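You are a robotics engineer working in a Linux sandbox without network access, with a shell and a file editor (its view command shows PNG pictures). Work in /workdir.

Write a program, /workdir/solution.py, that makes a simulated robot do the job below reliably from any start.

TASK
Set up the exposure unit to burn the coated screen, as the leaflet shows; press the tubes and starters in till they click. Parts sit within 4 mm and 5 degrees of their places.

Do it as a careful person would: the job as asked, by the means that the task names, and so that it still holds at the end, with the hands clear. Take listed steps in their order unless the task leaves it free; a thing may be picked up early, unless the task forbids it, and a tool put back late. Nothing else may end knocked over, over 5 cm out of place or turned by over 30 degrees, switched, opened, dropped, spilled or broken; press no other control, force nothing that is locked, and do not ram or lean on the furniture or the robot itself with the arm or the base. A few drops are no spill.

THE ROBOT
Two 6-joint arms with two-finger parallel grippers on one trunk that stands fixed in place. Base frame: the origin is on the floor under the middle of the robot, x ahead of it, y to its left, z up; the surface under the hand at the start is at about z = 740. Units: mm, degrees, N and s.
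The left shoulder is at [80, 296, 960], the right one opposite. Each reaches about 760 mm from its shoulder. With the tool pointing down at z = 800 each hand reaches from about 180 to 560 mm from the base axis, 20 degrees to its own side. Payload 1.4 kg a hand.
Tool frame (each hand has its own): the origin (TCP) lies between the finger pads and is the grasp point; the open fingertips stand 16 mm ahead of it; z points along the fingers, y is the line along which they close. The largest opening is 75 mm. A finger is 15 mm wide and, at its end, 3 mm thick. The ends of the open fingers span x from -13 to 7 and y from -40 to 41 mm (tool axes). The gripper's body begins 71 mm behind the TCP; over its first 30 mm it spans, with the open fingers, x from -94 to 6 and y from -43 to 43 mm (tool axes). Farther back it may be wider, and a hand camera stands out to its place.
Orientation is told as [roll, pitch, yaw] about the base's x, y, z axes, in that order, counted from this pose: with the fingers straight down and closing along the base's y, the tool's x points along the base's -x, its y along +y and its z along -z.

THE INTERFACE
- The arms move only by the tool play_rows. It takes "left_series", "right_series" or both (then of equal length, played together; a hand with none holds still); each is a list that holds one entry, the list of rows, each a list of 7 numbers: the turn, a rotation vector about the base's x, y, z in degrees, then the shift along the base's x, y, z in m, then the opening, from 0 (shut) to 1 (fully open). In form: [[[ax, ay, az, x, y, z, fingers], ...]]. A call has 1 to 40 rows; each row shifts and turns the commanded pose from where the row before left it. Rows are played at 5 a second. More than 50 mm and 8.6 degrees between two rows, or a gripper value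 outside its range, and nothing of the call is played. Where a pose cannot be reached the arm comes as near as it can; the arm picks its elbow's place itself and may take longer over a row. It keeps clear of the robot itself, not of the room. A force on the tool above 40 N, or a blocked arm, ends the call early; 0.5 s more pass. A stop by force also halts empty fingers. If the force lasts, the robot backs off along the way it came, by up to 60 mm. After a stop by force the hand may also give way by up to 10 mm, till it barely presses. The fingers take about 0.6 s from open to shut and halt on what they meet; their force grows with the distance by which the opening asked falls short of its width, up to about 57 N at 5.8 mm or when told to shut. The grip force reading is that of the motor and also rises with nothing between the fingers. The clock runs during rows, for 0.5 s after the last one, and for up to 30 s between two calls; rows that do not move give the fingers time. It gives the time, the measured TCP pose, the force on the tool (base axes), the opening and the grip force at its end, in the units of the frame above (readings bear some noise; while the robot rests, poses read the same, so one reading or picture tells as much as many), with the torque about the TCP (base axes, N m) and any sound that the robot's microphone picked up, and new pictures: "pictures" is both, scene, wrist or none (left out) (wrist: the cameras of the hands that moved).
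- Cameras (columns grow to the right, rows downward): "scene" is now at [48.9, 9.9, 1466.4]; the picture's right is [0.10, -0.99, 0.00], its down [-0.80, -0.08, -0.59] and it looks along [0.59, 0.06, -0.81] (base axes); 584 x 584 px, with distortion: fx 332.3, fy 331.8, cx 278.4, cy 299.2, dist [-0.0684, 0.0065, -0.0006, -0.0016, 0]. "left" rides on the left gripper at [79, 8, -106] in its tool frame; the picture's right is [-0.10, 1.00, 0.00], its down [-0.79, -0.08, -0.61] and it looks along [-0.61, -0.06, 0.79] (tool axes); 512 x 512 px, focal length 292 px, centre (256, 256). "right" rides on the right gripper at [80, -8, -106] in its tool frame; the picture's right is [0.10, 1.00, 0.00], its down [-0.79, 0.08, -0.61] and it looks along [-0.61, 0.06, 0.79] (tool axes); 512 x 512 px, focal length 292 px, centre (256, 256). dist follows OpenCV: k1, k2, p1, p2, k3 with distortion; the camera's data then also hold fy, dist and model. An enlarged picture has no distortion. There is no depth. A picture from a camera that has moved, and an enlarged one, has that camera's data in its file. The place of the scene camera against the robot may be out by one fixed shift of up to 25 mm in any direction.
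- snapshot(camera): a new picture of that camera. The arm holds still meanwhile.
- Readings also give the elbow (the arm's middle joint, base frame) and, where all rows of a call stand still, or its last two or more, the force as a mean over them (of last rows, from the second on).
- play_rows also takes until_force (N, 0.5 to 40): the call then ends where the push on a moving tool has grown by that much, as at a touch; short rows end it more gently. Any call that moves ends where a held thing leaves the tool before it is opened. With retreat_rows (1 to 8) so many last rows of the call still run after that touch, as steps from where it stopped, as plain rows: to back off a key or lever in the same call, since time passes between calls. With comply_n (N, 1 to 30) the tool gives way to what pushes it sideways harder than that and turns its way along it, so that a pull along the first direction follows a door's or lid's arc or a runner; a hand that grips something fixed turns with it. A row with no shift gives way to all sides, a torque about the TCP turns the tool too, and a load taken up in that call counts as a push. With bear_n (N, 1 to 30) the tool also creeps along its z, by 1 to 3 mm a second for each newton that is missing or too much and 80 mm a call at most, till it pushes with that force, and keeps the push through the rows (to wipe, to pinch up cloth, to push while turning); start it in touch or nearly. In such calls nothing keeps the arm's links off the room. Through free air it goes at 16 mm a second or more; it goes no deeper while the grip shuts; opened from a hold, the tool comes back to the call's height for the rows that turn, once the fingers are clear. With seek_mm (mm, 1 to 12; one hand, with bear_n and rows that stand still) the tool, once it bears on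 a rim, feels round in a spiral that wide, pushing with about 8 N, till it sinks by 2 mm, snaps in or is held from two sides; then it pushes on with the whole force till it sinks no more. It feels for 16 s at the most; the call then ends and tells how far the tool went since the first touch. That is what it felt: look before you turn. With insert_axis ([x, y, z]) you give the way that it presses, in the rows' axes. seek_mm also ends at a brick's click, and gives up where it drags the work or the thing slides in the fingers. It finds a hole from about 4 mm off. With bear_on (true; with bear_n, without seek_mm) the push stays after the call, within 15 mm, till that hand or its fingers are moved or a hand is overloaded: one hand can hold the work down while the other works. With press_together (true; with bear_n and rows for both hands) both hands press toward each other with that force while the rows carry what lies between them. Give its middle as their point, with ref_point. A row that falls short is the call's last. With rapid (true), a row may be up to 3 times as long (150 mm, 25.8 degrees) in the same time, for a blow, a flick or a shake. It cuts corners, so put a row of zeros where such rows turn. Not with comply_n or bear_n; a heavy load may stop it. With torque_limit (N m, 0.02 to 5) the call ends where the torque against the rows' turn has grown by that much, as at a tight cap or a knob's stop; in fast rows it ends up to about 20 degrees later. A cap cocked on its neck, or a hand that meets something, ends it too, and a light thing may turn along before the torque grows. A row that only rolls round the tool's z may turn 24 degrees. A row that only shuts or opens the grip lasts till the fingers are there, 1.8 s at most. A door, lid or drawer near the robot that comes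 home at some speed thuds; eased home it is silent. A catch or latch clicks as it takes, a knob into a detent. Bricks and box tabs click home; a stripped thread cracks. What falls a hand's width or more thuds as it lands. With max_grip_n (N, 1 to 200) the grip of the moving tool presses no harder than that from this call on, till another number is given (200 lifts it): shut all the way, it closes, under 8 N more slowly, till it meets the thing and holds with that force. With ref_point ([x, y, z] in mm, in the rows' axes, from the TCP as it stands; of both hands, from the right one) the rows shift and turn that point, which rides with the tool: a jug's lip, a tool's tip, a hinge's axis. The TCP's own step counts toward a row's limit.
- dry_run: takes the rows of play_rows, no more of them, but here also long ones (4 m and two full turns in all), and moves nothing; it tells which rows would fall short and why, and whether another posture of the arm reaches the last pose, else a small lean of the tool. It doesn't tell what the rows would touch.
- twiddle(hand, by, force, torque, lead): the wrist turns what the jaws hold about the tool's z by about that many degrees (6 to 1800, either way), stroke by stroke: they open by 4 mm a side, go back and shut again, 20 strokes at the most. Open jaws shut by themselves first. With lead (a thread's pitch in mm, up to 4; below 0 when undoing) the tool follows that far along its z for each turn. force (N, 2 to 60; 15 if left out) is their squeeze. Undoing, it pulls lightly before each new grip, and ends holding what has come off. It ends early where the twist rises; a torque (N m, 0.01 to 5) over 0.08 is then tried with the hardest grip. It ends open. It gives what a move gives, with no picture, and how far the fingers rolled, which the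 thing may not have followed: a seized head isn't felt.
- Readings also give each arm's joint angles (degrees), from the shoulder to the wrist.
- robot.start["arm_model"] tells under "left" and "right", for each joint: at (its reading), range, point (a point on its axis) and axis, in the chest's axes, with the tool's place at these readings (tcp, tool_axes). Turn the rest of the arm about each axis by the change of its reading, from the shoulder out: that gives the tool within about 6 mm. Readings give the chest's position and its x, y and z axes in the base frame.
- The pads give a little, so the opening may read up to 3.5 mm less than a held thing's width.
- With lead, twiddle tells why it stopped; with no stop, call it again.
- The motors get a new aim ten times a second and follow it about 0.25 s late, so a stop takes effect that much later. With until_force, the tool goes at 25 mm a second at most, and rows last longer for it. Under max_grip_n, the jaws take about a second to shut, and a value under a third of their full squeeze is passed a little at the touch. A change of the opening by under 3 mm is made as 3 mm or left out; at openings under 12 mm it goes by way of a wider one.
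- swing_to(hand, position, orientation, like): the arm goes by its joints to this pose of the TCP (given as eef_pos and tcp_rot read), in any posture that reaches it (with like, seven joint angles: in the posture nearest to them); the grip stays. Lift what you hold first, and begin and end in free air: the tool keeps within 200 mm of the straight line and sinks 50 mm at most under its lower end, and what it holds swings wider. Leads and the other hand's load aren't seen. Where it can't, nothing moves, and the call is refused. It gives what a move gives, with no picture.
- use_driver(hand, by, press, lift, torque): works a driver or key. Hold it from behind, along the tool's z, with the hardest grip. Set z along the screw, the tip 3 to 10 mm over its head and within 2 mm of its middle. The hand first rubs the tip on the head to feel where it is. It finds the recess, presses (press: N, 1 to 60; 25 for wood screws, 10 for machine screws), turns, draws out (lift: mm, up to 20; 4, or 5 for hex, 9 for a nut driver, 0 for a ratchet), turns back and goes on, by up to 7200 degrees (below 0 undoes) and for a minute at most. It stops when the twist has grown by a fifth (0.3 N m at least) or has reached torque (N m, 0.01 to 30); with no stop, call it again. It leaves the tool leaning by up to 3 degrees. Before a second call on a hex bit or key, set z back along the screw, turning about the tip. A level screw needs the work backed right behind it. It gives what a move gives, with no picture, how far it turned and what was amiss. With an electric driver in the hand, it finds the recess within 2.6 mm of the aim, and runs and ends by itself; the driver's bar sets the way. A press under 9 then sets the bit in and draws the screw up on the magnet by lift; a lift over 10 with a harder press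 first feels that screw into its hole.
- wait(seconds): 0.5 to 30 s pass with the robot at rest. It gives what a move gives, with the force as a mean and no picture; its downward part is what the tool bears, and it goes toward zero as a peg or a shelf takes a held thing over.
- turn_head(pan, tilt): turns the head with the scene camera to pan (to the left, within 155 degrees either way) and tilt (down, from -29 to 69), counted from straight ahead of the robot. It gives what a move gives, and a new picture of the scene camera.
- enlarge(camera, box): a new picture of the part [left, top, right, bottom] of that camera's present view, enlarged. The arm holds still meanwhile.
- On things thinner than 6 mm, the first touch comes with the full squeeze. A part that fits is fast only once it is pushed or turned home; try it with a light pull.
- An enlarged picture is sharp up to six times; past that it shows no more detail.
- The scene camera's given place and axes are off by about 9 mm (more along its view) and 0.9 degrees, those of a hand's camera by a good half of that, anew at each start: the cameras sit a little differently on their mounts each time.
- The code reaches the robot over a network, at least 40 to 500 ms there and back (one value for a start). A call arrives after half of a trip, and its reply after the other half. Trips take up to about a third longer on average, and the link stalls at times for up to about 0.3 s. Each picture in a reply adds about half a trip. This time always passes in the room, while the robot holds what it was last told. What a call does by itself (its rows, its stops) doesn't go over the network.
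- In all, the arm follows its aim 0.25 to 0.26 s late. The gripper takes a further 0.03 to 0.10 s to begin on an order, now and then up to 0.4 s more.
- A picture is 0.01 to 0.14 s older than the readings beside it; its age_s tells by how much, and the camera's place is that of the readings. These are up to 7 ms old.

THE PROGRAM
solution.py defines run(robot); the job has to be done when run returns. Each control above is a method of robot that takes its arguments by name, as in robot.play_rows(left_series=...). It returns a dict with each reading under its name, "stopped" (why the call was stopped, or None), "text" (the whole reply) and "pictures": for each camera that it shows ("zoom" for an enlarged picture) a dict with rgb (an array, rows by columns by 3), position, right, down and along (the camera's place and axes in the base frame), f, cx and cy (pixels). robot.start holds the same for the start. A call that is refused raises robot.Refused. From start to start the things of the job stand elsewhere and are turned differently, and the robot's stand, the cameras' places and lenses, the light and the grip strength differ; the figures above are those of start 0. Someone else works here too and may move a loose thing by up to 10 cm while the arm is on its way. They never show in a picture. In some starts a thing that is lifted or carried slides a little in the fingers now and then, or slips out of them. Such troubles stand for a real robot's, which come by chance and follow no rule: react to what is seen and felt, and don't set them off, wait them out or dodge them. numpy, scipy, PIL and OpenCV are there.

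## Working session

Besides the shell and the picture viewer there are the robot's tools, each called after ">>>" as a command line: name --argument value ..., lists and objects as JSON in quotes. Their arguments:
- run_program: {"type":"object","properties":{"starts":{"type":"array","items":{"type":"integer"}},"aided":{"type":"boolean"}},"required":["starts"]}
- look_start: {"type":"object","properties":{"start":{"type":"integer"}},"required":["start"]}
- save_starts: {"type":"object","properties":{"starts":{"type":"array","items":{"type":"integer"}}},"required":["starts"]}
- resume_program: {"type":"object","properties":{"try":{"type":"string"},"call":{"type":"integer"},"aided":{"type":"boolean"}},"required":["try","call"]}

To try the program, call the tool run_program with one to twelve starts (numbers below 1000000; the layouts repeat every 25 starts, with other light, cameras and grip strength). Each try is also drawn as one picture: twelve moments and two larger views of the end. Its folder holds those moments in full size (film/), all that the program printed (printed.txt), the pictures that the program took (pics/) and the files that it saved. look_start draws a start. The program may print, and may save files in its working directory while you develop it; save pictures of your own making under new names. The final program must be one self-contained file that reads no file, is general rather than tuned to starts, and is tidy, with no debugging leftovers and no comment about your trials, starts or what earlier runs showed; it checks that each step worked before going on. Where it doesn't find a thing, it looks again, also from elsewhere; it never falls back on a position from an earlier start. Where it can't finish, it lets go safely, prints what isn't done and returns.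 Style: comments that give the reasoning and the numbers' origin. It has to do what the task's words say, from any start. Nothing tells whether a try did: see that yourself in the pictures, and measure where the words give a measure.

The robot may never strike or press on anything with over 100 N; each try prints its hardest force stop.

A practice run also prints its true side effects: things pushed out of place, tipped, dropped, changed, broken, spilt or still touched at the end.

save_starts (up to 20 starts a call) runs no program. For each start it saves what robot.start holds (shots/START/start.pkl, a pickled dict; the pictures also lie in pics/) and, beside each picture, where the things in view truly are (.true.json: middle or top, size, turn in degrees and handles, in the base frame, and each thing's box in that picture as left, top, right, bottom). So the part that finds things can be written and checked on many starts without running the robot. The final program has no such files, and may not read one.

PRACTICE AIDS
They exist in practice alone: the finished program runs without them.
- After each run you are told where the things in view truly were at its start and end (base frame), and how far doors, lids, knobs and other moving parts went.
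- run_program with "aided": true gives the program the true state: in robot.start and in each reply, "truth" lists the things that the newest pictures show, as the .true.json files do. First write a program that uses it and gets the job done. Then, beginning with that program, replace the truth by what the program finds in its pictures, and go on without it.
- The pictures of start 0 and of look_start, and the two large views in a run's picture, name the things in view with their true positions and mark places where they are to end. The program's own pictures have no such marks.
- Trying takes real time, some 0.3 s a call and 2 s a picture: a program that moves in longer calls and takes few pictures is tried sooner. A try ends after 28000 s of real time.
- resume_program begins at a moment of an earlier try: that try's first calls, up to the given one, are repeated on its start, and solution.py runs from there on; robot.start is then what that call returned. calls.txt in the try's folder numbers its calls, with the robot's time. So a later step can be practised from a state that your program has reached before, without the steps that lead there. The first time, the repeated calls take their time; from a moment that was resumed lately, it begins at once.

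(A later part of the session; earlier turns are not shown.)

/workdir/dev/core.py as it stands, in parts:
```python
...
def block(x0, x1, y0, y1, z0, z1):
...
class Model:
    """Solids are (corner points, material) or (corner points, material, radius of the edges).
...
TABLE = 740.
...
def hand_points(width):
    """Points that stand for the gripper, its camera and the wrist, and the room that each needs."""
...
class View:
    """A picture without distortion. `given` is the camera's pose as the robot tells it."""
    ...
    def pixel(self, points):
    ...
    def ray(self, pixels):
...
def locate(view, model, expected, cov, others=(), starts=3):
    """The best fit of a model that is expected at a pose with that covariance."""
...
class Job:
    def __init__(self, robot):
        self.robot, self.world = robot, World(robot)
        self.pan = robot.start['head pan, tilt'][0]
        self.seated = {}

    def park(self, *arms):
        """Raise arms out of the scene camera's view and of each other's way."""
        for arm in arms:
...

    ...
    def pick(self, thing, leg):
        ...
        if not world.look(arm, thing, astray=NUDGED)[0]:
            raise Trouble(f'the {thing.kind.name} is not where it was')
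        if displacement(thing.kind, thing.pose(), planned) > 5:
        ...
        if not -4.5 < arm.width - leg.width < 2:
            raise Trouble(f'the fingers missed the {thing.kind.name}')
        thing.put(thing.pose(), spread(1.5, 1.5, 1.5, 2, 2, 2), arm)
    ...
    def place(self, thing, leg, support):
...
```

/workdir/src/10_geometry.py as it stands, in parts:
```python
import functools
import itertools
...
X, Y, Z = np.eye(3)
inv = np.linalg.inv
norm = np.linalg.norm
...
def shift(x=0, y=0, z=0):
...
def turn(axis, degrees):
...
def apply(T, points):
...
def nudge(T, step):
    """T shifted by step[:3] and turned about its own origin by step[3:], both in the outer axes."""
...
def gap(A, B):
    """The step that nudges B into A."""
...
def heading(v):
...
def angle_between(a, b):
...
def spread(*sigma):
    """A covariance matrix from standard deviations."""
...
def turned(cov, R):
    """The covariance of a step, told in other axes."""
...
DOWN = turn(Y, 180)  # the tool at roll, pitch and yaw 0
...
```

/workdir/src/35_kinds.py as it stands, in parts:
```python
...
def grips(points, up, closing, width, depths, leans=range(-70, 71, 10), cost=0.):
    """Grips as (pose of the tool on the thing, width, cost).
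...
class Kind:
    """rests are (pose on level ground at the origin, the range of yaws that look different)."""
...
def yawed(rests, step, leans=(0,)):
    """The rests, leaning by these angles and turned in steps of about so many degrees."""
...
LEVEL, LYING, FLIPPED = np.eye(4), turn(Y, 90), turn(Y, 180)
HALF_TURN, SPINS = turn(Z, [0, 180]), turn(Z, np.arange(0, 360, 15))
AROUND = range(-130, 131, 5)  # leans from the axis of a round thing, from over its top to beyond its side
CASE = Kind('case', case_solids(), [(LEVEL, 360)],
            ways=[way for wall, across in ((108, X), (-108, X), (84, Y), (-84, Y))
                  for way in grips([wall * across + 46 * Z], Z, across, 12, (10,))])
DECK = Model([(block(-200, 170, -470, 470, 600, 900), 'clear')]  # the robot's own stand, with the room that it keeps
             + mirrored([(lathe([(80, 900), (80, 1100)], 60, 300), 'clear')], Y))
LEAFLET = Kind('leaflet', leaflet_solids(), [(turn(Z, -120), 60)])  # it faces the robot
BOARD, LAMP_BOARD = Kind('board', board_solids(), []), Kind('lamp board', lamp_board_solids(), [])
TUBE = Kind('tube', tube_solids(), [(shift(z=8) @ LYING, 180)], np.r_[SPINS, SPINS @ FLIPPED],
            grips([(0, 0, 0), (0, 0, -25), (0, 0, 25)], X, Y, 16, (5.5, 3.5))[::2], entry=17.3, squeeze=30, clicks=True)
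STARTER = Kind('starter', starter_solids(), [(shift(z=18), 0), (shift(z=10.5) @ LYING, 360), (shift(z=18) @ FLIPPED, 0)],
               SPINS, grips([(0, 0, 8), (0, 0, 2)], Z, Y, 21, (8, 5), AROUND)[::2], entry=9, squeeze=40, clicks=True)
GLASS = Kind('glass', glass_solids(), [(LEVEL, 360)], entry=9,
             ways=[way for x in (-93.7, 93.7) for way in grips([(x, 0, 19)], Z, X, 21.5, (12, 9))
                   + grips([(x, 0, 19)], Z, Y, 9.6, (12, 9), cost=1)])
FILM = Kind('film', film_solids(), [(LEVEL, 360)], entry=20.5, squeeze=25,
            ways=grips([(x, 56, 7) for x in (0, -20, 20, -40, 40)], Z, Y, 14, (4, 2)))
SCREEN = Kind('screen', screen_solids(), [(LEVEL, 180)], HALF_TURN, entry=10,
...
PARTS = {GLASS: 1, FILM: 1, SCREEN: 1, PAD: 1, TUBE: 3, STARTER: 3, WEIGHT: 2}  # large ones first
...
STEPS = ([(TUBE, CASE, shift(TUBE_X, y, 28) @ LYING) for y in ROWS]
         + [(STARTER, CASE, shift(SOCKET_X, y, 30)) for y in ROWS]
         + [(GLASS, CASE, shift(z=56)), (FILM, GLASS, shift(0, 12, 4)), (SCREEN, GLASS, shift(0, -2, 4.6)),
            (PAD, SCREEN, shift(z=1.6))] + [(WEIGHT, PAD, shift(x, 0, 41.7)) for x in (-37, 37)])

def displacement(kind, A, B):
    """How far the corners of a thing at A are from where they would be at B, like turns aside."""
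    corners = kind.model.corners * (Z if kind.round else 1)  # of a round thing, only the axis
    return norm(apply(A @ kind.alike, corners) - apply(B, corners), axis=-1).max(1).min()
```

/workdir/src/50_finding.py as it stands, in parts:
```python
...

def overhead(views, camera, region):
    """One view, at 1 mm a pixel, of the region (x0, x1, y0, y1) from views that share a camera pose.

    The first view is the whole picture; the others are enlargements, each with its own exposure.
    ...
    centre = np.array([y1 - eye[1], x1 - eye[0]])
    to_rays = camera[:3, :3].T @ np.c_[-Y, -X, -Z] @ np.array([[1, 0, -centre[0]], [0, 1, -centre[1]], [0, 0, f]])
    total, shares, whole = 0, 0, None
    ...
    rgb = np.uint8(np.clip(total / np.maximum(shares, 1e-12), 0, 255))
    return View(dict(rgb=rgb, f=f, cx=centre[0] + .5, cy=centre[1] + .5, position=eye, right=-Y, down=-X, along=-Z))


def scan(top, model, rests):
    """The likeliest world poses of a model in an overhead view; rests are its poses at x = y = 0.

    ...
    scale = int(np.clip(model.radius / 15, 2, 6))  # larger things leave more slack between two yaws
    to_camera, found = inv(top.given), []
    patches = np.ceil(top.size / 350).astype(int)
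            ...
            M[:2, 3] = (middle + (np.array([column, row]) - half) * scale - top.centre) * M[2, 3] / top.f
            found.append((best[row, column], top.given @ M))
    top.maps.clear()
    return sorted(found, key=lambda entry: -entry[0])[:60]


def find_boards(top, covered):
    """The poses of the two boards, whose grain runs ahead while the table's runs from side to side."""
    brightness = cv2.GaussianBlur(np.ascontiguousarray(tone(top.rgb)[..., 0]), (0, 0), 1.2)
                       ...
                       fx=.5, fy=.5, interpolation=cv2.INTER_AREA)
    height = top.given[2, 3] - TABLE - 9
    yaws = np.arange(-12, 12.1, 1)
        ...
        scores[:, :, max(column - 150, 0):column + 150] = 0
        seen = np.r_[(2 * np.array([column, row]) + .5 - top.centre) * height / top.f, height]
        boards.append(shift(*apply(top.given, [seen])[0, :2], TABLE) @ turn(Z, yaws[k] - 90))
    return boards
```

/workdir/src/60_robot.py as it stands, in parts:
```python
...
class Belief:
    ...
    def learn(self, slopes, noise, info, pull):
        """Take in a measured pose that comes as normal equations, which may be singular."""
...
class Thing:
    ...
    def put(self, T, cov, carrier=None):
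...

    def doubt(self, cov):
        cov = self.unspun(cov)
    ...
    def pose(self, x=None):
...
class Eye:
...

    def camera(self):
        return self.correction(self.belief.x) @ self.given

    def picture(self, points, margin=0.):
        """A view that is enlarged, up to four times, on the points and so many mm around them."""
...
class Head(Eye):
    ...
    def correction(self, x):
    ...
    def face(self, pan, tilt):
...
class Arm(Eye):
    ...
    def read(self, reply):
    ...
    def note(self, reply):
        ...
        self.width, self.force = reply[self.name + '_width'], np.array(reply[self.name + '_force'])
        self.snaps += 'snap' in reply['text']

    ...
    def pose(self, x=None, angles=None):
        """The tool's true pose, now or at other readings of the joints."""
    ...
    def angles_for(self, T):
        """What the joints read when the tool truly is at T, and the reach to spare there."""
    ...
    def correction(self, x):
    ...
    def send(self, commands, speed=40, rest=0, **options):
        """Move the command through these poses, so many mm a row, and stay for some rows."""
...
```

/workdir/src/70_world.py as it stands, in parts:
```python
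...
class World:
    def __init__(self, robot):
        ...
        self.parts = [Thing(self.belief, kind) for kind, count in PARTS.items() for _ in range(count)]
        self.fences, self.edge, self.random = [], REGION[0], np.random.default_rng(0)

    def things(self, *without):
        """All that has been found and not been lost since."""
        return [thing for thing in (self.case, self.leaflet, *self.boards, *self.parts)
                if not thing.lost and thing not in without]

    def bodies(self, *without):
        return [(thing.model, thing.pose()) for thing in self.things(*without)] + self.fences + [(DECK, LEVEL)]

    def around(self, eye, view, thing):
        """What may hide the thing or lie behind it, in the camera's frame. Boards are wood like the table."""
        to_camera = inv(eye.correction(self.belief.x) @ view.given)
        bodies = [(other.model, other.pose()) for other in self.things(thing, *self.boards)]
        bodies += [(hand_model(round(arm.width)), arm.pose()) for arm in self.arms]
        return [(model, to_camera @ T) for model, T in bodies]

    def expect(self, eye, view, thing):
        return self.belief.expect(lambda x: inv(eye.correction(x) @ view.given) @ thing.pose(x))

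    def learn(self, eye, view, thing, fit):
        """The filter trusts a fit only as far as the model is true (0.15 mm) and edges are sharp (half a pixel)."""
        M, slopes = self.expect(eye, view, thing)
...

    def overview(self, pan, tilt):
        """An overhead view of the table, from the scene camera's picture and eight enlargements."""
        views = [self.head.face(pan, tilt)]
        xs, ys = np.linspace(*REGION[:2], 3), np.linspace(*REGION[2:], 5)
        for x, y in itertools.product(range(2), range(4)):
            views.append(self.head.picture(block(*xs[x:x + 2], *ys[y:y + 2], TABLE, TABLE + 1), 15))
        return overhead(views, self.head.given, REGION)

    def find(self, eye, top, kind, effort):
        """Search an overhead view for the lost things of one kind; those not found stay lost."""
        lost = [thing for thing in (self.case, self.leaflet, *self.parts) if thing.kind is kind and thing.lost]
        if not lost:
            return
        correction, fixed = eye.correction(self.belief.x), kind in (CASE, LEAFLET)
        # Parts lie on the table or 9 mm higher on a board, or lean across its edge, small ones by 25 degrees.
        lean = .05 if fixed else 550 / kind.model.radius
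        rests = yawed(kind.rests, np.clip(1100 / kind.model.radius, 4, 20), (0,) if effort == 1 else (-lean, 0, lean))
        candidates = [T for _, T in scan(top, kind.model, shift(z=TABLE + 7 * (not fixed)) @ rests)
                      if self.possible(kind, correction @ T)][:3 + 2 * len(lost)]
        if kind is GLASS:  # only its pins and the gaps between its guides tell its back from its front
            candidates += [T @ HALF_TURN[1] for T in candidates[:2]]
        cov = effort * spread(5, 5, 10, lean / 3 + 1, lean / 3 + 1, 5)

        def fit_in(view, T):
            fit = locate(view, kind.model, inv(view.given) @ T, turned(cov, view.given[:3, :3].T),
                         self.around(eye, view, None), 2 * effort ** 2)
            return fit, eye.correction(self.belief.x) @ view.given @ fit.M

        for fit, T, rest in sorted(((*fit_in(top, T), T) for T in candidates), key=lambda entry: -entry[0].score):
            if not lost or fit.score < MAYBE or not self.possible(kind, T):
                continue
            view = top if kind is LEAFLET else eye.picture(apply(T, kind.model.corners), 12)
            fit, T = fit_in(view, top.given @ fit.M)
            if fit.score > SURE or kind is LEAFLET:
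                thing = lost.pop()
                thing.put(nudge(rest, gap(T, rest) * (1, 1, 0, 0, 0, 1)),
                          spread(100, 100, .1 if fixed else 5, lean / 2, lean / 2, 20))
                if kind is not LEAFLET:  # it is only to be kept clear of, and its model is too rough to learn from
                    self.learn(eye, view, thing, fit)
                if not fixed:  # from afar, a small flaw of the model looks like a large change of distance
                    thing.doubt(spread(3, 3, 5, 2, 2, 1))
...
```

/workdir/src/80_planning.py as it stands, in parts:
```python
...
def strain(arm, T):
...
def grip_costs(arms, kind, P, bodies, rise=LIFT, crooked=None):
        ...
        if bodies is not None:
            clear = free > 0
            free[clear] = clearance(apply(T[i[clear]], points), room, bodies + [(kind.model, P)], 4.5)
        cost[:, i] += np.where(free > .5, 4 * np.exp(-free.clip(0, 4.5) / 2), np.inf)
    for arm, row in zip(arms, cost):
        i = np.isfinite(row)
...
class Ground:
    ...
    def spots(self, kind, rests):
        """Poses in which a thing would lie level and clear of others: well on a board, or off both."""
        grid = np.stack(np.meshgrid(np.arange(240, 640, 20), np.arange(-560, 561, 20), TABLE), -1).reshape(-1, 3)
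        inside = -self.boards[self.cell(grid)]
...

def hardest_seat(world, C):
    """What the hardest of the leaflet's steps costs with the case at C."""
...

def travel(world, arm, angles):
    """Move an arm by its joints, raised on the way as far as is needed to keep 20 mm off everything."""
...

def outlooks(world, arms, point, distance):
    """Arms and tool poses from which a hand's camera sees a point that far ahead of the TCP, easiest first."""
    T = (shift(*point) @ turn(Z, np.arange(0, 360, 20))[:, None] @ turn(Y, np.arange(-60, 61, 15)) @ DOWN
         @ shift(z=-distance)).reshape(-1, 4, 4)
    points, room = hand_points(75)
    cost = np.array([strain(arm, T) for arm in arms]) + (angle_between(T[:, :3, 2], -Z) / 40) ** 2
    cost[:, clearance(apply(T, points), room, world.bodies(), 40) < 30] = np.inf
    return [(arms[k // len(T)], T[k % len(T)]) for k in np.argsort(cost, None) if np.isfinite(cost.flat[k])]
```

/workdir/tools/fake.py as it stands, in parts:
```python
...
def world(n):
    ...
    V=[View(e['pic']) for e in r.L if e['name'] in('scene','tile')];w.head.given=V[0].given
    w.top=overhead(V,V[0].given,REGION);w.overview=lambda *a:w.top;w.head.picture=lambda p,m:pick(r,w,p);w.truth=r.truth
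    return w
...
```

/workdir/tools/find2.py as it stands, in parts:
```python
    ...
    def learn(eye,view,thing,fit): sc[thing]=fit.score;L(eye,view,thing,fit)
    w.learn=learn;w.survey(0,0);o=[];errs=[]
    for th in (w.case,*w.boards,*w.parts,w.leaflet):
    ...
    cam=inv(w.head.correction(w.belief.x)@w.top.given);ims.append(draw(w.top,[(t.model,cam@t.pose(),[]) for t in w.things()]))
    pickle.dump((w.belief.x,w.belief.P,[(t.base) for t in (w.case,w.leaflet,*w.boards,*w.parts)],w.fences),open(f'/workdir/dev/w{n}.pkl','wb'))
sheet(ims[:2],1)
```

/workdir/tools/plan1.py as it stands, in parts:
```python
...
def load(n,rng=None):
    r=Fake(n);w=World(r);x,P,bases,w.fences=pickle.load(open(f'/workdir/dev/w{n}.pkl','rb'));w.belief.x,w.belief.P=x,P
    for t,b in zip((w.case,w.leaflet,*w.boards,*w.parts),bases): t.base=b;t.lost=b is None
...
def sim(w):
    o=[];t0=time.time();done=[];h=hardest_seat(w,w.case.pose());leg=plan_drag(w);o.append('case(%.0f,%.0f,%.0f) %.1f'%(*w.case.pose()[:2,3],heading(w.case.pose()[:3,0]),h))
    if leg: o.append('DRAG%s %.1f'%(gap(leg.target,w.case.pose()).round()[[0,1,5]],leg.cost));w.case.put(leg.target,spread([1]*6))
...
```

```bash
cd /workdir && sed 's/  */ /g; s/stops so far: [0-9]*, the hardest at [0-9]* N//' runs/013_start0/log.txt | grep -v "^ look" | grep -B9 -A3 "heard" | cut -c1-150
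```

```text
miss [-0.6 0.4 0.1 -0.1 0. 0.1]
 r t82 n 1 at [451.1 134.1 807.5] lag [-0.1 0.5 -2.5 -0.4 -0.3 -0.2] F [-0. -0. -1.] w 14.5 
miss [ 0.1 0.3 1.3 -0.1 -0.1 0.2]
 r t84 n 1 at [452. 135.6 788.1] lag [-0.6 -0.6 -3.1 -0.4 0. -0.2] F [1. 0. 2.] w 14.5 {'rest': 3}
h 0 miss [-0.6 -1.2 -0.6 -0.1 0.3 0.1] [0.11, -0.29, 0.61]
 r t86 n 1 at [452.1 135.1 786. ] lag [-0.6 -0.2 -7.1 -0.3 0.1 -0.1] F [2. 2. 4.] w 14.5 {'rest': 3}
h -6 miss [-0.6 -0.7 1.4 0. 0.3 0.1] [1.45, 2.33, 3.48]
 r t87 n 1 at [451.9 135.4 785.5] lag [ -0.4 -0.5 -12.6 -0.3 0.1 -0.1] F [3. 2. 5.] w 14.5 {'rest': 3}
h -12 miss [-0.4 -1. 1.9 0. 0.3 0.1] [1.34, 1.73, 5.85]
 r t89 n 1 at [452.7 135.5 785.4] lag [ -1.1 -0.5 -18.5 -0.4 0.3 -0. ] F [1. 2. 6.] w 14.5 heard: snap {'rest': 3}
h -18 miss [-1.2 -1.2 2.1 -0.1 0.6 0.2] [1.58, 2.23, 7.57]
 r t90 n 1 at [452.5 135.6 784.9] lag [ -0.9 -0.6 -24. -0.4 0.3 -0.1] F [-2. -2. 9.] w 14.5 {'rest': 3}
h -24 miss [-1. -1.3 2.6 -0.1 0.6 0.1] [-2.64, -2.91, 8.85]
--
 r t128 n 34 at [492.1 97.3 839.8] lag [ 1.2 2.2 0.4 0.3 -0.3 -0.3] F [1. 1. 2.] w 14.5 
 r t130 n 1 at [494.1 99.8 821.6] lag [-1. 0.9 -4.4 -0.2 0.2 -0.3] F [1. 0. 1.] w 14.5 
miss [-2.5 -1.3 -4.8 -0.5 0.5 -0.1]
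 r t131 n 1 at [492. 97.9 806.9] lag [-1.2 1.6 -2.7 0. 0.1 -0.1] F [-8. -8. 0.] w 14.5 
miss [-0.6 0.8 1.2 0.2 -0. 0.2]
 r t132 n 1 at [491.2 99.3 807.9] lag [-1. 1. -2.4 0.1 0.2 0. ] F [ 5. 5. -0.] w 14.5 
miss [ 0.1 -0.1 0.7 0.1 0.1 0.2]
 r t134 n 1 at [492.3 98. 787.8] lag [-1.9 2.5 -2.6 -0. 0.2 0.3] F [-5. -4. 1.] w 14.5 
miss [-0.8 1.4 -0.2 -0.1 0. 0.2]
 r t138 n 0 at [493.3 100.1 783.8] lag [-2.9 0.4 1.4 -0.2 0.7 0.2] F [-4. -3. 10.] w 14.5 heard: snap {'rest': 15, 'bear_n': 10, 'insert_axis': [0, 0,
f 10 miss [-1.8 -0.7 3.9 -0.3 0.5 0.1] [-2.7, -2.4, 7.98]
 r t141 n 0 at [493.3 100.2 780.9] lag [-2.9 0.3 4.3 0.2 0.7 0.3] F [-11. -8. 20.] w 14.5 {'rest': 15, 'bear_n': 20, 'insert_axis': [0, 0, -1]}
f 20 miss [-1.8 -0.8 6.7 0. 0.5 0.2] [-8.76, -7.33, 17.79]
--
 r t175 n 40 at [532.7 61.8 840.2] lag [ 1.8 2.3 7.7 -0.1 -1.1 -0.1] F [-4. -3. -1.] w 14.5  
 r t176 n 1 at [534.3 65.1 819.2] lag [ 0.9 1.2 6.5 -0.4 -0.7 0. ] F [-6. -5. 1.] w 14.5  
miss [-0.6 -1.6 -1.1 -0.5 0.7 -0.1]
 r t177 n 1 at [533.1 63.9 810.2] lag [ 1.6 0.8 6.2 -0.5 -0.6 -0.1] F [-2. -1. 0.] w 14.5  
miss [ 0.4 0.4 -0.5 0.1 0. 0. ]
 r t179 n 1 at [535.3 63.4 810.9] lag [-0.2 1.7 5.1 -0.5 -0.4 0.2] F [ 7. 6. -1.] w 14.5  
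miss [-1.5 0.9 -0.7 0. 0.2 0.3]
 r t181 n 1 at [533.5 65.6 789.3] lag [ 0.4 0.5 5.1 -0.6 -0.4 0.2] F [-8. -7. 0.] w 14.5  
miss [ 0.5 -1.3 -0. -0. -0. 0. ]
 r t185 n 0 at [534.8 64.7 788. ] lag [0. 0. 0. 0. 0. 0.] F [-1. 0. 3.] w 14.3 stopped in row 15 (right hand): it sank and bears again, or is held fro
f 10 miss [-0.9 -0.4 1.5 -0.4 1.1 0.1] [-0.54, -0.52, 6.64]
rel [-1.6 -0.25 -1.44 -0.28 0.91 -0.1 ]
 r t187 n 1 at [534.7 64.6 787.8] lag [ 0.1 0.1 0.2 0. -0.1 -0. ] F [-2. -2. 3.] w 14.3  
--
h 0 miss [-0.6 0. -3.2 -0.1 0. -0.1] [-0.13, -0.5, 4.63]
 l t251 n 1 at [396. 98.1 783.8] lag [ 0.3 0.8 -9.8 -0.2 0.1 0.3] F [2. 0. 5.] w 19.8  {'rest': 3}
h -6 miss [-0.5 0.3 -3. -0.1 0. 0. ] [0.46, -0.42, 5.39]
 l t253 n 1 at [395.9 97.5 783.8] lag [ 0.4 1.4 -15.8 -0.1 0.1 0.3] F [1. 0. 7.] w 19.8  {'rest': 3}
h -12 miss [-0.4 0.9 -3. -0. 0. 0. ] [0.38, 0.17, 8.24]
 l t254 n 1 at [396. 97.5 783.5] lag [ 0.2 1.4 -21.5 -0.1 0.1 0.3] F [-1. 0. 10.] w 19.8  {'rest': 3}
h -18 miss [-0.5 0.9 -2.7 -0. 0. 0. ] [-0.43, 0.45, 10.81]
 l t256 n 1 at [396.1 97.5 783.3] lag [ 0.1 1.4 -27.3 0. 0. 0.3] F [-2. 1. 13.] w 19.8  {'rest': 3}
h -24 miss [-0.7 0.9 -2.5 0.1 -0. 0.1] [-3.26, 1.71, 12.5]
 l t257 n 1 at [395.5 97.7 782.3] lag [ 0.7 1.2 -32.3 -0.1 0. 0.3] F [-2. 2. 14.] w 19.8 heard: snap  {'rest': 3}
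h -30 miss [-0.1 0.7 -1.5 0. -0.1 0. ] [-2.54, 1.3, 15.18]
 l t258 n 1 at [395.5 97.7 782.2] lag [ 0.7 1.3 -38.2 -0. -0.1 0.4] F [-4. 2. 17.] w 19.8  {'rest': 3}
h -36 miss [-0.1 0.7 -1.3 0. -0.2 0.1] [-3.86, 2.52, 17.85]
--
 r t319 n 30 at [411.7 53.5 843.1] lag [-1.8 1.1 0.8 0.2 0.2 0.2] F [-0. -0. 1.] w 19.8  
 r t321 n 1 at [410.4 56.9 809.7] lag [-3.2 0.2 1.7 0.7 0.3 0.2] F [ 0. -0. 1.] w 19.8  
miss [-1.3 -0.2 0.5 0.3 -0.1 -0. ]
 r t322 n 1 at [409.9 56.1 802.5] lag [-3.9 0.9 1.5 0.4 0.3 0.2] F [ 5. 2. -1.] w 19.8  
miss [-0.4 0.6 -0.3 -0.3 -0.2 0.1]
 r t323 n 1 at [406.8 57.5 799.7] lag [-1.2 0.1 4. 0.3 -0. 0.1] F [ 8. 2. -2.] w 19.8  
miss [ 1.9 -0.3 2.8 -0.1 -0.4 -0.2]
 r t324 n 1 at [408. 58. 796.8] lag [-0.4 -0.6 -5.3 0.1 -0.3 0. ] F [-8. -4. 4.] w 19.8  
miss [ 0.8 -0.8 -9.2 -0.2 -0.3 -0.1]
 r t328 n 0 at [408.7 57.6 787.3] lag [-1.1 -0.2 4.2 -0.8 -1.7 0.5] F [ 2. -3. 9.] w 19.8 heard: snap  {'rest': 15, 'bear_n': 10, 'insert_axis': [0, 0
f 10 miss [ 0.1 -0.8 0.2 -1.1 -1.7 0.5] [-4.15, -4.38, 8.04]
 r t332 n 0 at [407.9 57.1 782.9] lag [-0.3 0.3 8.6 -3.4 -4.9 1.6] F [ -7. -11. 18.] w 19.8  {'rest': 15, 'bear_n': 20, 'insert_axis': [0, 0, -1]}
f 20 miss [ 0.9 -1. 4.6 -3.7 -4.8 1.9] [-6.78, -10.05, 17.12]
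```

```bash
cd /workdir && python - <<'E'
import re
def sub(f,a,b,n=1):
    s=open(f).read();assert s.count(a)>=1,(f,a);open(f,'w').write(s.replace(a,b) if n==0 else s.replace(a,b,n))
sub('src/10_geometry.py','import functools','import copy\nimport functools')
sub('src/35_kinds.py',"Z, Y, 14, (4, 2)))","Z, Y, 14, (4, 1, -2)))")
sub('src/35_kinds.py',"""SPINS, grips([(0, 0, 8), (0, 0, 2)], Z, Y, 21, (8, 5), AROUND)[::2], entry=9, squeeze=40, clicks=True)""",
"""SPINS, grips([(0, 0, 8), (0, 0, 2)], Z, Y, 21, (8, 5), AROUND)[::2]
               + grips([(0, 0, 0)], X, Z, 36, (5,), (0,), cost=2), entry=9, squeeze=40, clicks=True)""")
# overhead views in the true frame
sub('src/50_finding.py','''def overhead(views, camera, region):
    """One view, at 1 mm a pixel, of the region (x0, x1, y0, y1) from views that share a camera pose.
''','''STRAIGHT_DOWN = np.c_[-Y, -X, -Z]  # the axes of the redrawn picture


def overhead(views, camera, region):
    """One view, at 1 mm a pixel, of the region (x0, x1, y0, y1) from views taken at one true camera pose.
''')
sub('src/50_finding.py',"camera[:3, :3].T @ np.c_[-Y, -X, -Z] @","camera[:3, :3].T @ STRAIGHT_DOWN @")
sub('src/50_finding.py',"""    return View(dict(rgb=rgb, f=f, cx=centre[0] + .5, cy=centre[1] + .5, position=eye, right=-Y, down=-X, along=-Z))
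""","""    right, down, along, position = (views[0].given @ inv(camera) @ pose(STRAIGHT_DOWN, eye))[:3].T
    return View(dict(rgb=rgb, f=f, cx=centre[0] + .5, cy=centre[1] + .5, position=position, right=right, down=down, along=along))
""")
sub('src/50_finding.py','"""The likeliest world poses of a model in an overhead view; rests are its poses at x = y = 0.','"""The likeliest poses of a model in an overhead view\'s frame; rests are its poses at x = y = 0.')
sub('src/50_finding.py',"to_camera, found = inv(top.given), []","to_camera, found = inv(pose(STRAIGHT_DOWN, (0, 0, TABLE + top.f))), []")
sub('src/50_finding.py',"found.append((best[row, column], top.given @ M))","found.append((best[row, column], M))")
sub('src/50_finding.py',"return sorted(found, key=lambda entry: -entry[0])[:60]","return [M for _, M in sorted(found, key=lambda entry: -entry[0])[:60]]")
sub('src/50_finding.py','def find_boards(top, covered):','def find_boards(top, camera, covered):')
sub('src/50_finding.py',"height = top.given[2, 3] - TABLE - 9","height = top.f - 9")
sub('src/50_finding.py',"""        seen = np.r_[(2 * np.array([column, row]) + .5 - top.centre) * height / top.f, height]
        boards.append(shift(*apply(top.given, [seen])[0, :2], TABLE) @ turn(Z, yaws[k] - 90))
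    return boards
""","""        ray = camera[:3, :3] @ top.ray(2 * np.array([[column, row]]) + .5)[0]
        middle = camera[:3, 3] + ray * (TABLE + 9 - camera[2, 3]) / ray[2]
        boards.append(shift(*middle[:2], TABLE) @ turn(Z, yaws[k] + heading(camera[:3, 0])))
    return sorted(boards, key=lambda T: -T[1, 3])
""")
sub('src/60_robot.py',"self.snaps += 'snap' in reply['text']","self.snaps += 'snap' in reply['text'].partition('heard:')[2]")
E
python - <<'E'
s=open('/workdir/src/70_world.py').read()
i=s.index('    def overview(self');
s=s[:i]+'''    def overview(self, pan, tilt):
        """An overhead view of the table, from the scene camera's picture and eight enlargements."""
        views = [self.head.face(pan, tilt)]
        xs, ys = np.linspace(*REGION[:2], 3), np.linspace(*REGION[2:], 5)
        for x, y in itertools.product(range(2), range(4)):
            views.append(self.head.picture(block(*xs[x:x + 2], *ys[y:y + 2], TABLE, TABLE + 1), 15))
        return overhead(views, self.head.camera(), REGION)

    def survey(self, eye, top):
        """Search an overhead view for all that is not yet found or has been lost."""
        for kind in (CASE, LEAFLET, *PARTS):
            if kind is TUBE and self.boards[0].lost:
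                self.find_boards(eye, top)
            for effort in (1, 2):
                self.find(eye, top, kind, effort)
            if self.case.lost:
                return

    def find(self, eye, top, kind, effort):
        """Search for the lost things of one kind; those not found stay lost."""
        lost = [thing for thing in (self.case, self.leaflet, *self.parts) if thing.kind is kind and thing.lost]
        if not lost:
            return
        camera, fixed = eye.camera(top), kind in (CASE, LEAFLET)
        # Parts lie on the table or 9 mm higher on a board, or lean across its edge, small ones by 25 degrees.
        lean = .05 if fixed else 550 / kind.model.radius
        rests = yawed(kind.rests, np.clip(1100 / kind.model.radius, 4, 20), (0,) if effort == 1 else (-lean, 0, lean))
        candidates = [M for M in scan(top, kind.model, shift(z=TABLE + 7 * (not fixed)) @ rests)
                      if self.possible(kind, camera @ M)][:3 + 2 * len(lost)]
        if kind is GLASS:  # only its pins and the gaps between its guides tell its back from its front
            candidates += [M @ HALF_TURN[1] for M in candidates[:2]]
        cov = effort * spread(5, 5, 10, lean / 3 + 1, lean / 3 + 1, 5)

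        def fit_in(view, M):
            return locate(view, kind.model, inv(view.given) @ top.given @ M, turned(cov, eye.camera(view)[:3, :3].T),
                          self.around(eye, view, None), 2 * effort ** 2)

        for fit, rest in sorted(((fit_in(top, M), camera @ M) for M in candidates), key=lambda entry: -entry[0].score):
            T = eye.camera(top) @ fit.M
            if not lost or fit.score < MAYBE or not self.possible(kind, T):
                continue
            view = top if kind is LEAFLET else eye.picture(apply(T, kind.model.corners), 12)
            fit = fit_in(view, fit.M)
            if fit.score > SURE or kind is LEAFLET:
                thing = lost.pop()
                thing.put(nudge(rest, gap(eye.camera(view) @ fit.M, rest) * (1, 1, 0, 0, 0, 1)),
                          spread(100, 100, .1 if fixed else 5, lean / 2, lean / 2, 20))
                if kind is not LEAFLET:  # it is only to be kept clear of, and its model is too rough to learn from
                    self.learn(eye, view, thing, fit)
                if not fixed:  # from afar, a small flaw of the model looks like a large change of distance
                    thing.doubt(spread(3, 3, 5, 2, 2, 1))

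    def possible(self, kind, T):
        """Whether a thing at T would be on the table, before the leaflet and not in another's place."""
        points = apply(T, np.r_[[kind.model.centres.mean(0)], .6 * kind.model.corners + .4 * kind.model.centres.mean(0)])
        for other in self.things(*self.boards):
            low, high = other.model.corners.min(0), other.model.corners.max(0)
            if other is self.leaflet:
                low, high = low - (60, 0, 0), high + (60, 500, 0)
            local = apply(inv(other.pose()), points)
            if ((local > low - (0, 0, 10)) & (local < high)).all(1).any():
                return False
        return T[0, 3] > (self.case.pose()[0, 3] if kind is LEAFLET else self.edge - 10)

    def find_boards(self, eye, top):
        """Find the boards, and from them the table's edge, which is 215 mm before their middles."""
        camera, covered = eye.camera(top), np.zeros(top.rgb.shape[:2], np.uint8)
        for thing in self.things():
            pixels = top.pixel(apply(inv(camera) @ thing.pose(), thing.model.corners))
            cv2.fillConvexPoly(covered, cv2.convexHull(np.int32(pixels)), 1)
        for board, T in zip(self.boards, grained_boards(top, camera, covered > 0)):
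            board.put(T, spread(6, 6, .1, .05, .05, 1))
        self.edge = np.mean([board.pose()[0, 3] for board in self.boards]) - 215
'''
s=s.replace("self.fences, self.edge, self.random = [], REGION[0], np.random.default_rng(0)","self.edge, self.random = REGION[0], np.random.default_rng(0)")
s=s.replace('''        """All that has been found and not been lost since."""
        return [thing for thing in (self.case, self.leaflet, *self.boards, *self.parts)
                if not thing.lost and thing not in without]

    def bodies(self, *without):
        return [(thing.model, thing.pose()) for thing in self.things(*without)] + self.fences + [(DECK, LEVEL)]
''','''        """All that has been found and not been lost since."""
        return [thing for thing in (self.case, self.leaflet, *self.boards, *self.parts) if thing.known() and thing not in without]

    def lost(self):
        return [thing for thing in (self.case, *self.parts) if thing.lost]

    def bodies(self, *without):
        """Models and poses of all that the hands must keep clear of.

        That includes what is too far out to be looked at: a wall may stand from 300 mm beyond the
        middle of the left board, and laundry lies beyond the right one and the parts around it.
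        """
        bodies = [(thing.model, thing.pose()) for thing in self.things(*without)] + [(DECK, LEVEL)]
        if not self.boards[0].lost:
            left, right = (board.pose()[1, 3] for board in self.boards)
            right = min([right - 270] + [thing.pose()[1, 3] - 55 for thing in self.things() if not thing.carrier])
            bodies += [(WALL, shift(y=left + 300)), (LAUNDRY, shift(y=right))]
        return bodies
''')
s=s.replace("to_camera = inv(eye.correction(self.belief.x) @ view.given)\n        bodies = [(other","to_camera = inv(eye.camera(view))\n        bodies = [(other")
open('/workdir/src/70_world.py','w').write(s)
def sub(f,a,b):
    f='/workdir/'+f;s=open(f).read();assert s.count(a)==1,(f,a);open(f,'w').write(s.replace(a,b))
sub('src/50_finding.py','def find_boards(top,','def grained_boards(top,')
sub('src/50_finding.py','"""The poses of the two boards, whose','"""The poses of the left and right board, whose')
sub('src/60_robot.py','''    def camera(self):
        return self.correction(self.belief.x) @ self.given
''','''    def camera(self, view=None):
        """Its true pose, or that of a view made of what it sees now."""
        return self.correction(self.belief.x) @ (view or self).given
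''')
sub('src/60_robot.py','''    def doubt(self, cov):''','''    def known(self):
        return not self.lost and (not isinstance(self.carrier, Thing) or self.carrier.known())

    def imagined(self, T):
        """A stand-in that lies at T, for planning ahead."""
        twin = copy.copy(self)
        twin.carrier, twin.base = None, nudge(T, -self.belief.x[self.slots])
        return twin

    def doubt(self, cov):''')
sub('src/35_kinds.py',"LEAFLET = Kind(","WALL, LAUNDRY = (Model([(block(0, 1000, 0, y, TABLE, TABLE + z), 'clear')]) for y, z in ((300, 800), (-300, 65)))\nLEAFLET = Kind(")
# planner
sub('src/80_planning.py',"""            clear = free > 0
""","""            clear = free > -2
""")
sub('src/80_planning.py',"""        cost[:, i] += np.where(free > .5, 4 * np.exp(-free.clip(0, 4.5) / 2), np.inf)
""","""        # The soft arm can brush past something by 2 mm, but only if there is no other way.
        cost[:, i] += np.where(free > .5, 4 * np.exp(-free.clip(0, 4.5) / 2), np.where(free > -2, 20 - 2 * free, np.inf))
""")
sub('src/80_planning.py',"np.arange(240, 640, 20)","np.arange(240, 701, 20)")
s=open('/workdir/src/80_planning.py').read()
i,j=s.index('def hardest_seat'),s.index('def travel')
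s=s[:i]+'''def rehearse(world, C, limit):
    """What the hardest seat costs with the case at C, or a third of the dearest way of a large part.

    It gives up as soon as that is over the limit. Small parts always find room to be gripped anew.
    """
    poses, bodies, worst = {CASE: C}, world.bodies(world.case, *world.parts) + [(CASE.model, C)], 0
    for kind, below, local in STEPS:
        poses[kind] = poses[below] @ local
        if worst < limit:
            worst = max(worst, grip_costs(world.arms, kind, poses[kind], bodies, LIFT + kind.entry)[0].min())
        bodies = bodies + [(kind.model, poses[kind])]
    world = copy.copy(world)
    world.case, world.parts = world.case.imagined(C), [part for part in world.parts if not part.kind.clicks]
    for i, part in enumerate(world.parts):
        if worst < limit and not part.kind.round and not part.lost:
            leg = plan(world, part, poses[part.kind])
            worst = max(worst, min(leg.cost / 4, 20) if leg else 20)
            world.parts[i] = part.imagined(poses[part.kind])
    return worst


def plan_drag(world):
    """The least drag of the case that makes all steps fair; None if they are already."""
    C, ground, bodies = world.case.pose(), Ground(world, world.case), world.bodies(world.case)
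    best, leg, first = rehearse(world, C, np.inf), None, grip_costs(world.arms, CASE, C, bodies)[0]
    steps = np.array([(-x, y, 0, 0, 0, yaw) for x in range(-20, 181, 20) for y in range(-40, 41, 20) for yaw in (0, -12, 12, -25, 25)])
    for step in steps[np.argsort(norm(steps * (1, 2, 1, 1, 1, 1.5), axis=1))][1:]:
        if best < FAIR:
            break
        cells = ground.cell(apply(nudge(C, np.linspace(0, step, 8)), CASE.filling))
        room = np.minimum(ground.free[cells], ground.boards[cells]).min(1)
        if room[1:].min() > min(room[0] - 3, 12):
            target = nudge(C, step)
            cost = first + grip_costs(world.arms, CASE, target, bodies)[0]
            worst = rehearse(world, target, best - .5) if cost.min() < 20 else np.inf
            if worst < best - .5:
                arm, grip = np.unravel_index(cost.argmin(), cost.shape)
                best, leg = worst, Leg(world.arms[arm], world.case, CASE.grips[grip], 0, CASE.widths[grip], target, True, worst)
    return leg


'''+s[j:]
open('/workdir/src/80_planning.py','w').write(s)
E
cat > src/90_job.py <<'E'
# ------------------------------------------------------------------------------------------------
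# The job.
# ------------------------------------------------------------------------------------------------

class Job:
    def __init__(self, robot):
        self.world = World(robot)
        self.pan = robot.start['head pan, tilt'][0]  # the head starts out facing the work
        self.troubles = Trouble, robot.Refused, np.linalg.LinAlgError
        self.seated = []  # the things that are in place, in the order of the steps
        self.leg = None  # from the moment a hand sets out for a thing until it has let go again

    def park(self, *arms):
        """Raise arms out of the scene camera's view and of each other's way."""
        for arm in arms:
            angles = np.array([20. * arm.side, -15, -20, -10, 0, 0])
            if np.abs(angles - arm.angles).max() > 10:
                travel(self.world, arm, angles)

    def go(self, arm, T):
        self.park(*(other for other in self.world.arms if other is not arm))
        travel(self.world, arm, arm.angles_for(T)[0])

    def watch(self, arms, thing, *more):
        """Look at a thing from close by, and then from another side; tells each time whether it was seen."""
        middle = apply(thing.pose(), thing.model.centres).mean(0)
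        for arm, T in outlooks(self.world, arms, middle, 60 + thing.model.radius / 2):
            arm.open(75)
            self.go(arm, T)
            yield self.world.look(arm, *more, thing)[-1]

    def inspect(self, thing):
        thing.lost = thing.lost or not any(self.watch(self.world.arms, thing))

    def search(self):
        """Find all that is lost: with the head, at three angles, and then with the hands from above."""
        world = self.world
        turns = [(self.pan + pan, tilt) for pan, tilt in ((0, 58), (18, 64), (-18, 52))]
        spots = [(world.edge + x, y) for x in (330, 130) for y in (0, -250, 250, -450, 450)]
        for where in turns + spots:
            lost = world.lost()
            if not lost or where in spots and world.boards[0].lost:
                return
            if where in turns:
                self.park(*world.arms)
                world.survey(world.head, world.overview(*where))
            else:
                for arm, T in outlooks(world, world.arms, (*where, TABLE), 170)[:1]:
                    self.go(arm, T)
                    region = np.repeat(where, 2) + (-170, 170, -170, 170)
                    world.survey(arm, overhead([arm.picture(block(*region, TABLE, TABLE + 1))], arm.camera(), region))
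            if world.case in lost and not world.case.lost:  # it is large and crisp, and so shows the arms' errors best
                world.case.lost = not any([seen for arm in world.arms for seen in self.watch([arm], world.case)])
            for thing in sorted(set(lost) & set(world.things(world.case)), key=lambda thing: -thing.pose()[1, 3]):
                self.inspect(thing)

    def grip(self, leg):
        """Close the fingers on a thing. Gives False if it no longer lies as the leg was planned for."""
        world, arm, thing, planned = self.world, leg.arm, leg.thing, leg.thing.pose()
        self.leg = leg
        arm.open(leg.opening)
        self.go(arm, backed(planned @ leg.approach, HOVER))
        for distances in ((22,), (12, 5, 0)):
            if not world.look(arm, thing)[0]:
                raise Trouble(f'the {thing.kind.name} is not where it was')
            if displacement(thing.kind, thing.pose(), planned) > 5:
                self.let_go()
                return False
            for distance in distances:  # short steps, each of which makes up for the last one's miss
                arm.move(backed(thing.pose() @ leg.approach, distance), free=distance > 0)
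        arm.shut(thing.kind.squeeze)
        if not -4.5 < arm.width - leg.width < 2:
            raise Trouble(f'the fingers missed the {thing.kind.name}')
        return True

    def lift(self):
        leg, arm, thing = self.leg, self.leg.arm, self.leg.thing
        self.origin = arm.pose(), apply(thing.pose(), thing.model.corners)[:, 2].min()
        thing.put(thing.pose() @ leg.approach @ inv(leg.hold), spread(1.5, 1.5, 1.5, 2, 2, 2), arm)
        arm.held = thing
        for height in (LIFT, LIFT + 10):  # the first move shows how far the arm sags under the load
            arm.move(shift(z=height) @ self.origin[0])
        self.world.look(arm, thing)

    def let_go(self, T=None):
        """Open the fingers and draw back. A held thing is left at T."""
        arm, opening = self.leg.arm, self.leg.opening
        if arm.held:
            arm.held.put(T, spread(2, 2, 2, 2, 2, 2))
        arm.held, start = None, arm.pose()
        arm.open(opening)
        self.leg = None
        for distance in (20, HOVER):
            arm.move(backed(start, distance), free=distance > 20)

    def lower(self, support):
        """Bring the held thing down on its target, which may be a seat on a support."""
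        world, leg, arm, thing, kind = self.world, self.leg, self.leg.arm, self.leg.thing, self.leg.thing.kind
        supports, entry = ([*dict.fromkeys((world.case, support))], kind.entry) if support else ([], 0)
        local = inv(support.pose()) @ leg.target if support else None

        def target(height=0):
            return shift(z=height) @ (support.pose() @ local if support else leg.target)

        def goal(height):
            return target(height) @ inv(thing.pose()) @ arm.pose()

        def look():
            *ground, load = world.look(arm, *supports, thing)
            if not load or supports and not any(ground):
                raise Trouble(f'the {kind.name} and its place cannot be seen')
            points, room = hand_points(round(leg.opening if leg.opening < leg.width + 20 else leg.width))
            if clearance(apply(goal(0), points), room, world.bodies(thing)) < -3 or strain(arm, goal(0)) == np.inf:
                raise Trouble(f'the {kind.name} has slid too far in the fingers')

        self.go(arm, goal(entry + LIFT))
        for _ in range(3):
            look()
            arm.move(goal(entry + 13))
            if support:
                look()
            # Friction holds the arm back by some 3 mm either way, so it is lined up on the way down only.
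            for height in entry + np.array([9, 5.5, 2.5]):
                arm.move(goal(height))
                if displacement(kind, thing.pose(), target(), (1, 1, 0)) < 1.3:
                    break
            above = 0
            for height in np.linspace(entry, -3, int(entry / 5) + 2):
                if above < 11:
                    arm.move(goal(height), 10, free=False)
                    above = gap(arm.pose(), goal(height))[2]
            above = gap(arm.pose(), goal(0))[2]
            if above > 2:
                arm.push(goal(0), 4)
                above = gap(arm.pose(), goal(0))[2]
            if not support or (above < 6 and self.press(goal(0)) if kind.clicks else above < 3.5):
                arm.move(shift(z=-1) @ arm.pose(), 10, free=False)
                return self.let_go(target())
            arm.move(goal(entry + LIFT))
        raise Trouble(f'the {kind.name} does not go in')

    def press(self, T):
        """Press harder and harder until the held thing clicks. The robot would stop at 40 N."""
        arm = self.leg.arm
        for force in (6, 9, 12, 16, 20, 25, 30, 35):
            if arm.snaps == self.snaps:
                arm.push(T, force)
        return arm.snaps > self.snaps

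    def carry(self, leg, support):
        """Make one leg. Tells whether the thing has been seen in its seat on the support."""
        world, arm, thing = self.world, leg.arm, leg.thing
        support = support if leg.last else None
        local = inv(support.pose()) @ leg.target if support else None
        if not self.grip(leg):
            return False
        self.lift()
        self.snaps = arm.snaps
        self.lower(support)
        if not support:
            if not world.look(arm, thing)[0]:
                self.inspect(thing)
            return False
        supports, seen = [*dict.fromkeys((world.case, support))], False
        if not thing.kind.clicks:
            for sight in itertools.chain([world.look(arm, *supports, thing)[-1]], self.watch(world.arms, thing, *supports)):
                seen |= sight
                if sight and displacement(thing.kind, thing.pose(), support.pose() @ local) < 4:
                    break
            else:
                thing.lost = not seen
                raise Trouble(f'the {thing.kind.name} does not lie in its place')
        thing.put(support.pose() @ local, spread(.6, .6, .2, .2, .2, .4), support)
        return True

    def drag(self, leg):
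        """Slide the case by its wall. Each short step leans harder by what the last one fell short."""
        arm, case = leg.arm, leg.thing
        if self.grip(leg):
            start, before, lag = arm.pose(), case.pose(), arm.lag
            way = gap(leg.target @ inv(before) @ start, start) * LEVEL_STEP
            for part in np.minimum(1, np.arange(1, norm(way) / 8 + 4) * 8 / norm(way)):
                arm.move(nudge(start, part * way), 8)
                arm.lag = lag + (arm.lag - lag) * LEVEL_STEP
            arm.lag = lag
            arm.move(arm.pose(), 8, free=False)
            case.put(nudge(before, gap(arm.pose() @ inv(start) @ before, before) * LEVEL_STEP), spread(8, 8, .1, .05, .05, 5))
            self.let_go()
            self.inspect(case)

    def empty_hand(self):
        """End a leg that went wrong. What is still in the fingers goes back to where it was taken from."""
        arm, thing = self.leg.arm, self.leg.thing
        arm.send([], rest=3)
        if arm.held and arm.width < 3:
            thing.lost, arm.held = True, None
        if not arm.held:
            return self.let_go()
        T, ground = self.origin
        lowest = apply(T @ inv(arm.pose()) @ thing.pose(), thing.model.corners)[:, 2].min()
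        T = shift(z=max(ground - lowest, 0)) @ T
        arm.move(shift(z=10) @ arm.pose())
        self.go(arm, shift(z=LIFT) @ T)
        for height in (10, 4, -2):
            arm.move(shift(z=height) @ T, free=height > 0)
        self.let_go(thing.pose())

    def attempt(self, action, *arguments):
        """Repeat an action until it is done, setting things right after each trouble."""
        failures, suspects = 0, []
        for _ in range(20):
            try:
                if self.leg:
                    suspects = [self.leg.thing, self.world.case]
                    self.empty_hand()
                while suspects:
                    self.inspect(suspects.pop())
                if action(*arguments, failures):
                    return
            except self.troubles as trouble:
                print('Trying again:', trouble)
                failures += 1
                if failures == 8:
                    break
        raise Trouble('it went wrong too often')

    def prepare(self, failures):
        """Find everything, and bring the case within easy reach."""
        self.search()
        if self.world.case.lost:
            raise Trouble('the case cannot be found')
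        leg = plan_drag(self.world) if failures < 3 and self.drags < 3 else None
        if leg:
            self.drags += 1
            self.drag(leg)
        return not leg

    def advance(self, failures):
        """Make one more leg toward the next step; tells whether that has completed it."""
        world, (kind, below, local) = self.world, STEPS[len(self.seated)]
        self.search()
        if world.case.lost:
            raise Trouble('the case cannot be found')
        support = next(thing for thing in (world.case, *self.seated) if thing.kind is below)
        things = [thing for thing in world.things(*self.seated) if thing.kind is kind]
        if self.latest in things and not failures:
            things = [self.latest]
        legs = [leg for thing in things if (leg := plan(world, thing, support.pose() @ local, failures))]
        if not legs:
            raise Trouble(f'there is no {kind.name} that can be brought to its place')
        leg = min(legs, key=lambda leg: leg.cost)
        self.latest = leg.thing
        if self.carry(leg, support):
            self.seated.append(leg.thing)
            return True

    def work(self):
        self.drags, self.latest = 0, None
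        for arm in self.world.arms:
            self.world.calibrate_camera(arm)
        self.attempt(self.prepare)
        while len(self.seated) < len(STEPS):
            self.attempt(self.advance)

    def rest(self, failures):
        self.park(*self.world.arms)
        return True


def run(robot):
    job = Job(robot)
    for action in (job.work, lambda: job.attempt(job.rest)):
        try:
            action()
        except job.troubles as trouble:
            print('Giving up:', trouble)
    left = [kind.name for kind, _, _ in STEPS[len(job.seated):]]
    print('Not put in: ' + ', '.join(left) if left else 'The exposure unit is set up.')
E
python - <<'E'
def sub(f,a,b):
    f='/workdir/'+f;s=open(f).read();assert s.count(a)==1,(f,a);open(f,'w').write(s.replace(a,b))
sub('src/35_kinds.py','''def displacement(kind, A, B):
    """How far the corners of a thing at A are from where they would be at B, like turns aside."""''','''def displacement(kind, A, B, axes=(1, 1, 1)):
    """How far, along these axes, the corners of a thing at A are from where they would be at B."""''')
sub('src/35_kinds.py',"return norm(apply(A @ kind.alike, corners) - apply(B, corners), axis=-1)","return norm((apply(A @ kind.alike, corners) - apply(B, corners)) * axes, axis=-1)")
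sub('src/10_geometry.py',"inv = np.linalg.inv","LEVEL_STEP = np.array([1, 1, 0, 0, 0, 1])  # the part of a step that keeps a thing on the table\ninv = np.linalg.inv")
sub('src/70_world.py',"* (1, 1, 0, 0, 0, 1)),","* LEVEL_STEP),")
s=open('/workdir/src/80_planning.py').read()
i=s.index('def outlooks')
s=s[:i]+'''def outlooks(world, arms, point, distance):
    """Arms and tool poses that have a point that far ahead: the easiest, and the easiest from another side."""
    T = (shift(*point) @ turn(Z, np.arange(0, 360, 20))[:, None] @ turn(Y, np.arange(-60, 61, 15)) @ DOWN
         @ shift(z=-distance)).reshape(-1, 4, 4)
    points, room = hand_points(75)
    cost = np.array([strain(arm, T) for arm in arms]) + (angle_between(T[:, :3, 2], -Z) / 40) ** 2
    cost[:, clearance(apply(T, points), room, world.bodies(), 40) < 30] = np.inf
    found = []
    while len(found) < 2 and np.isfinite(cost).any():
        arm, k = np.unravel_index(cost.argmin(), cost.shape)
        found.append((arms[arm], T[k]))
        cost[:, angle_between(T[:, :3, 1], T[k, :3, 1]) < 70] += 5
    return found
'''
open('/workdir/src/80_planning.py','w').write(s)
# tools
sub('tools/fake.py',"w.top=overhead(V,V[0].given,REGION);w.overview=lambda *a:w.top;","w.top=overhead(V,V[0].given,REGION);")
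sub('tools/find2.py',"w.survey(0,0)","w.survey(w.head,w.top)")
sub('tools/find2.py',",w.fences)",",None)")
sub('tools/plan1.py',"x,P,bases,w.fences=","x,P,bases,_=")
sub('tools/plan1.py',"h=hardest_seat(w,w.case.pose())","h=rehearse(w,w.case.pose(),np.inf)")
E
python tools/build.py; cd tools; (python plan1.py 1 3 5 > /tmp/p1.txt 2>&1 & python plan1.py 7 11 12 > /tmp/p2.txt 2>&1; wait); cat /tmp/p1.txt /tmp/p2.txt
```

```text
1694 lines
1 36s case(474,-16,-15) 2.6|tub r1[10,10]|tub r1[4,15]|tub r2[4,15]|sta r11[45,45] r2[20,20]|sta r11[4,5] r6[35,55]|sta r17[6,0] r12[35,55] l2[30,30]|gla l3[0,0]|fil r10[10,10] r4[30,30]|scr l3[20,20]|pad r3[29,30]|wei l1[15,15]|wei l2[30,30]
3 32s case(573,-12,97) inf|DRAG[  0.   0. -12.] 4.1|tub r5[19,25]|tub r3[13,25]|tub r5[21,20]|sta r16[50,40] l6[40,40]|sta r12[6,0] r6[35,55]|sta r17[8,5] r11[35,55] l2[20,20]|gla l10[20,20] l3[30,30]|fil r3[30,30]|scr l6[40,40]|pad r6[52,60]|wei l4[45,45]|wei l3[40,40]
5 35s case(464,-52,-174) 1.4|tub r1[16,20]|tub r1[8,10]|tub r1[8,10]|sta r11[36,55] r1[0,0]|sta r8[36,55]|sta r17[5,0] r10[45,45] r1[0,0]|gla l2[10,10]|fil r6[30,30]c-20|scr l2[20,20]|pad r3[32,30]|wei r2[25,25]|wei l9[11,10] l4[50,40]
7 52s case(566,-89,-22) 5.3|DRAG[ 0.  0. 12.] 4.5|tub r2[11,10]|tub r2[13,18]|tub r3[12,18]|sta r18[6,0] r12[50,40] r3[35,35]|sta r12[9,10] r6[35,55]|sta r20[19,30] l13[45,45] r4[45,45]|gla l11[20,20] l5[40,40]|fil r18[40,40]c-50 r4[30,30]|scr l7[50,50]|pad r4[39,40]|wei r3[35,35]|wei r4[45,45]
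11 51s case(627,-7,180) 3.3|tub l7[43,40]|tub r6[49,50]|tub r5[41,40]|sta r16[4,5] l11[45,45] l2[25,25]|sta r17[15,5] l12[50,40] r3[30,30]|sta r17[6,0] r11[35,55] r2[25,25]|gla l5[40,40]|fil r11[50,50]c-50|scr l5[40,40]|pad r13[38,40] r6[50,50]|wei r5[55,55]|wei l3[40,40]
12 103s case(583,64,24) 6.4|DRAG[ 0.  0. 25.] 5.9|tub r3[33,40]|tub r3[30,30]|tub r4[41,40]|sta r16[50,40] l6[40,40]|sta r12[17,15] l6[35,55]|sta r20[30,30] l12[50,40] l3[30,30]|gla l23[40,40] l12[30,30] l4[40,40]|fil r13[30,30] r4[30,30]|scr l6[40,40]|pad r12[54,60]|wei l3[40,40]|wei l4[40,40]
```

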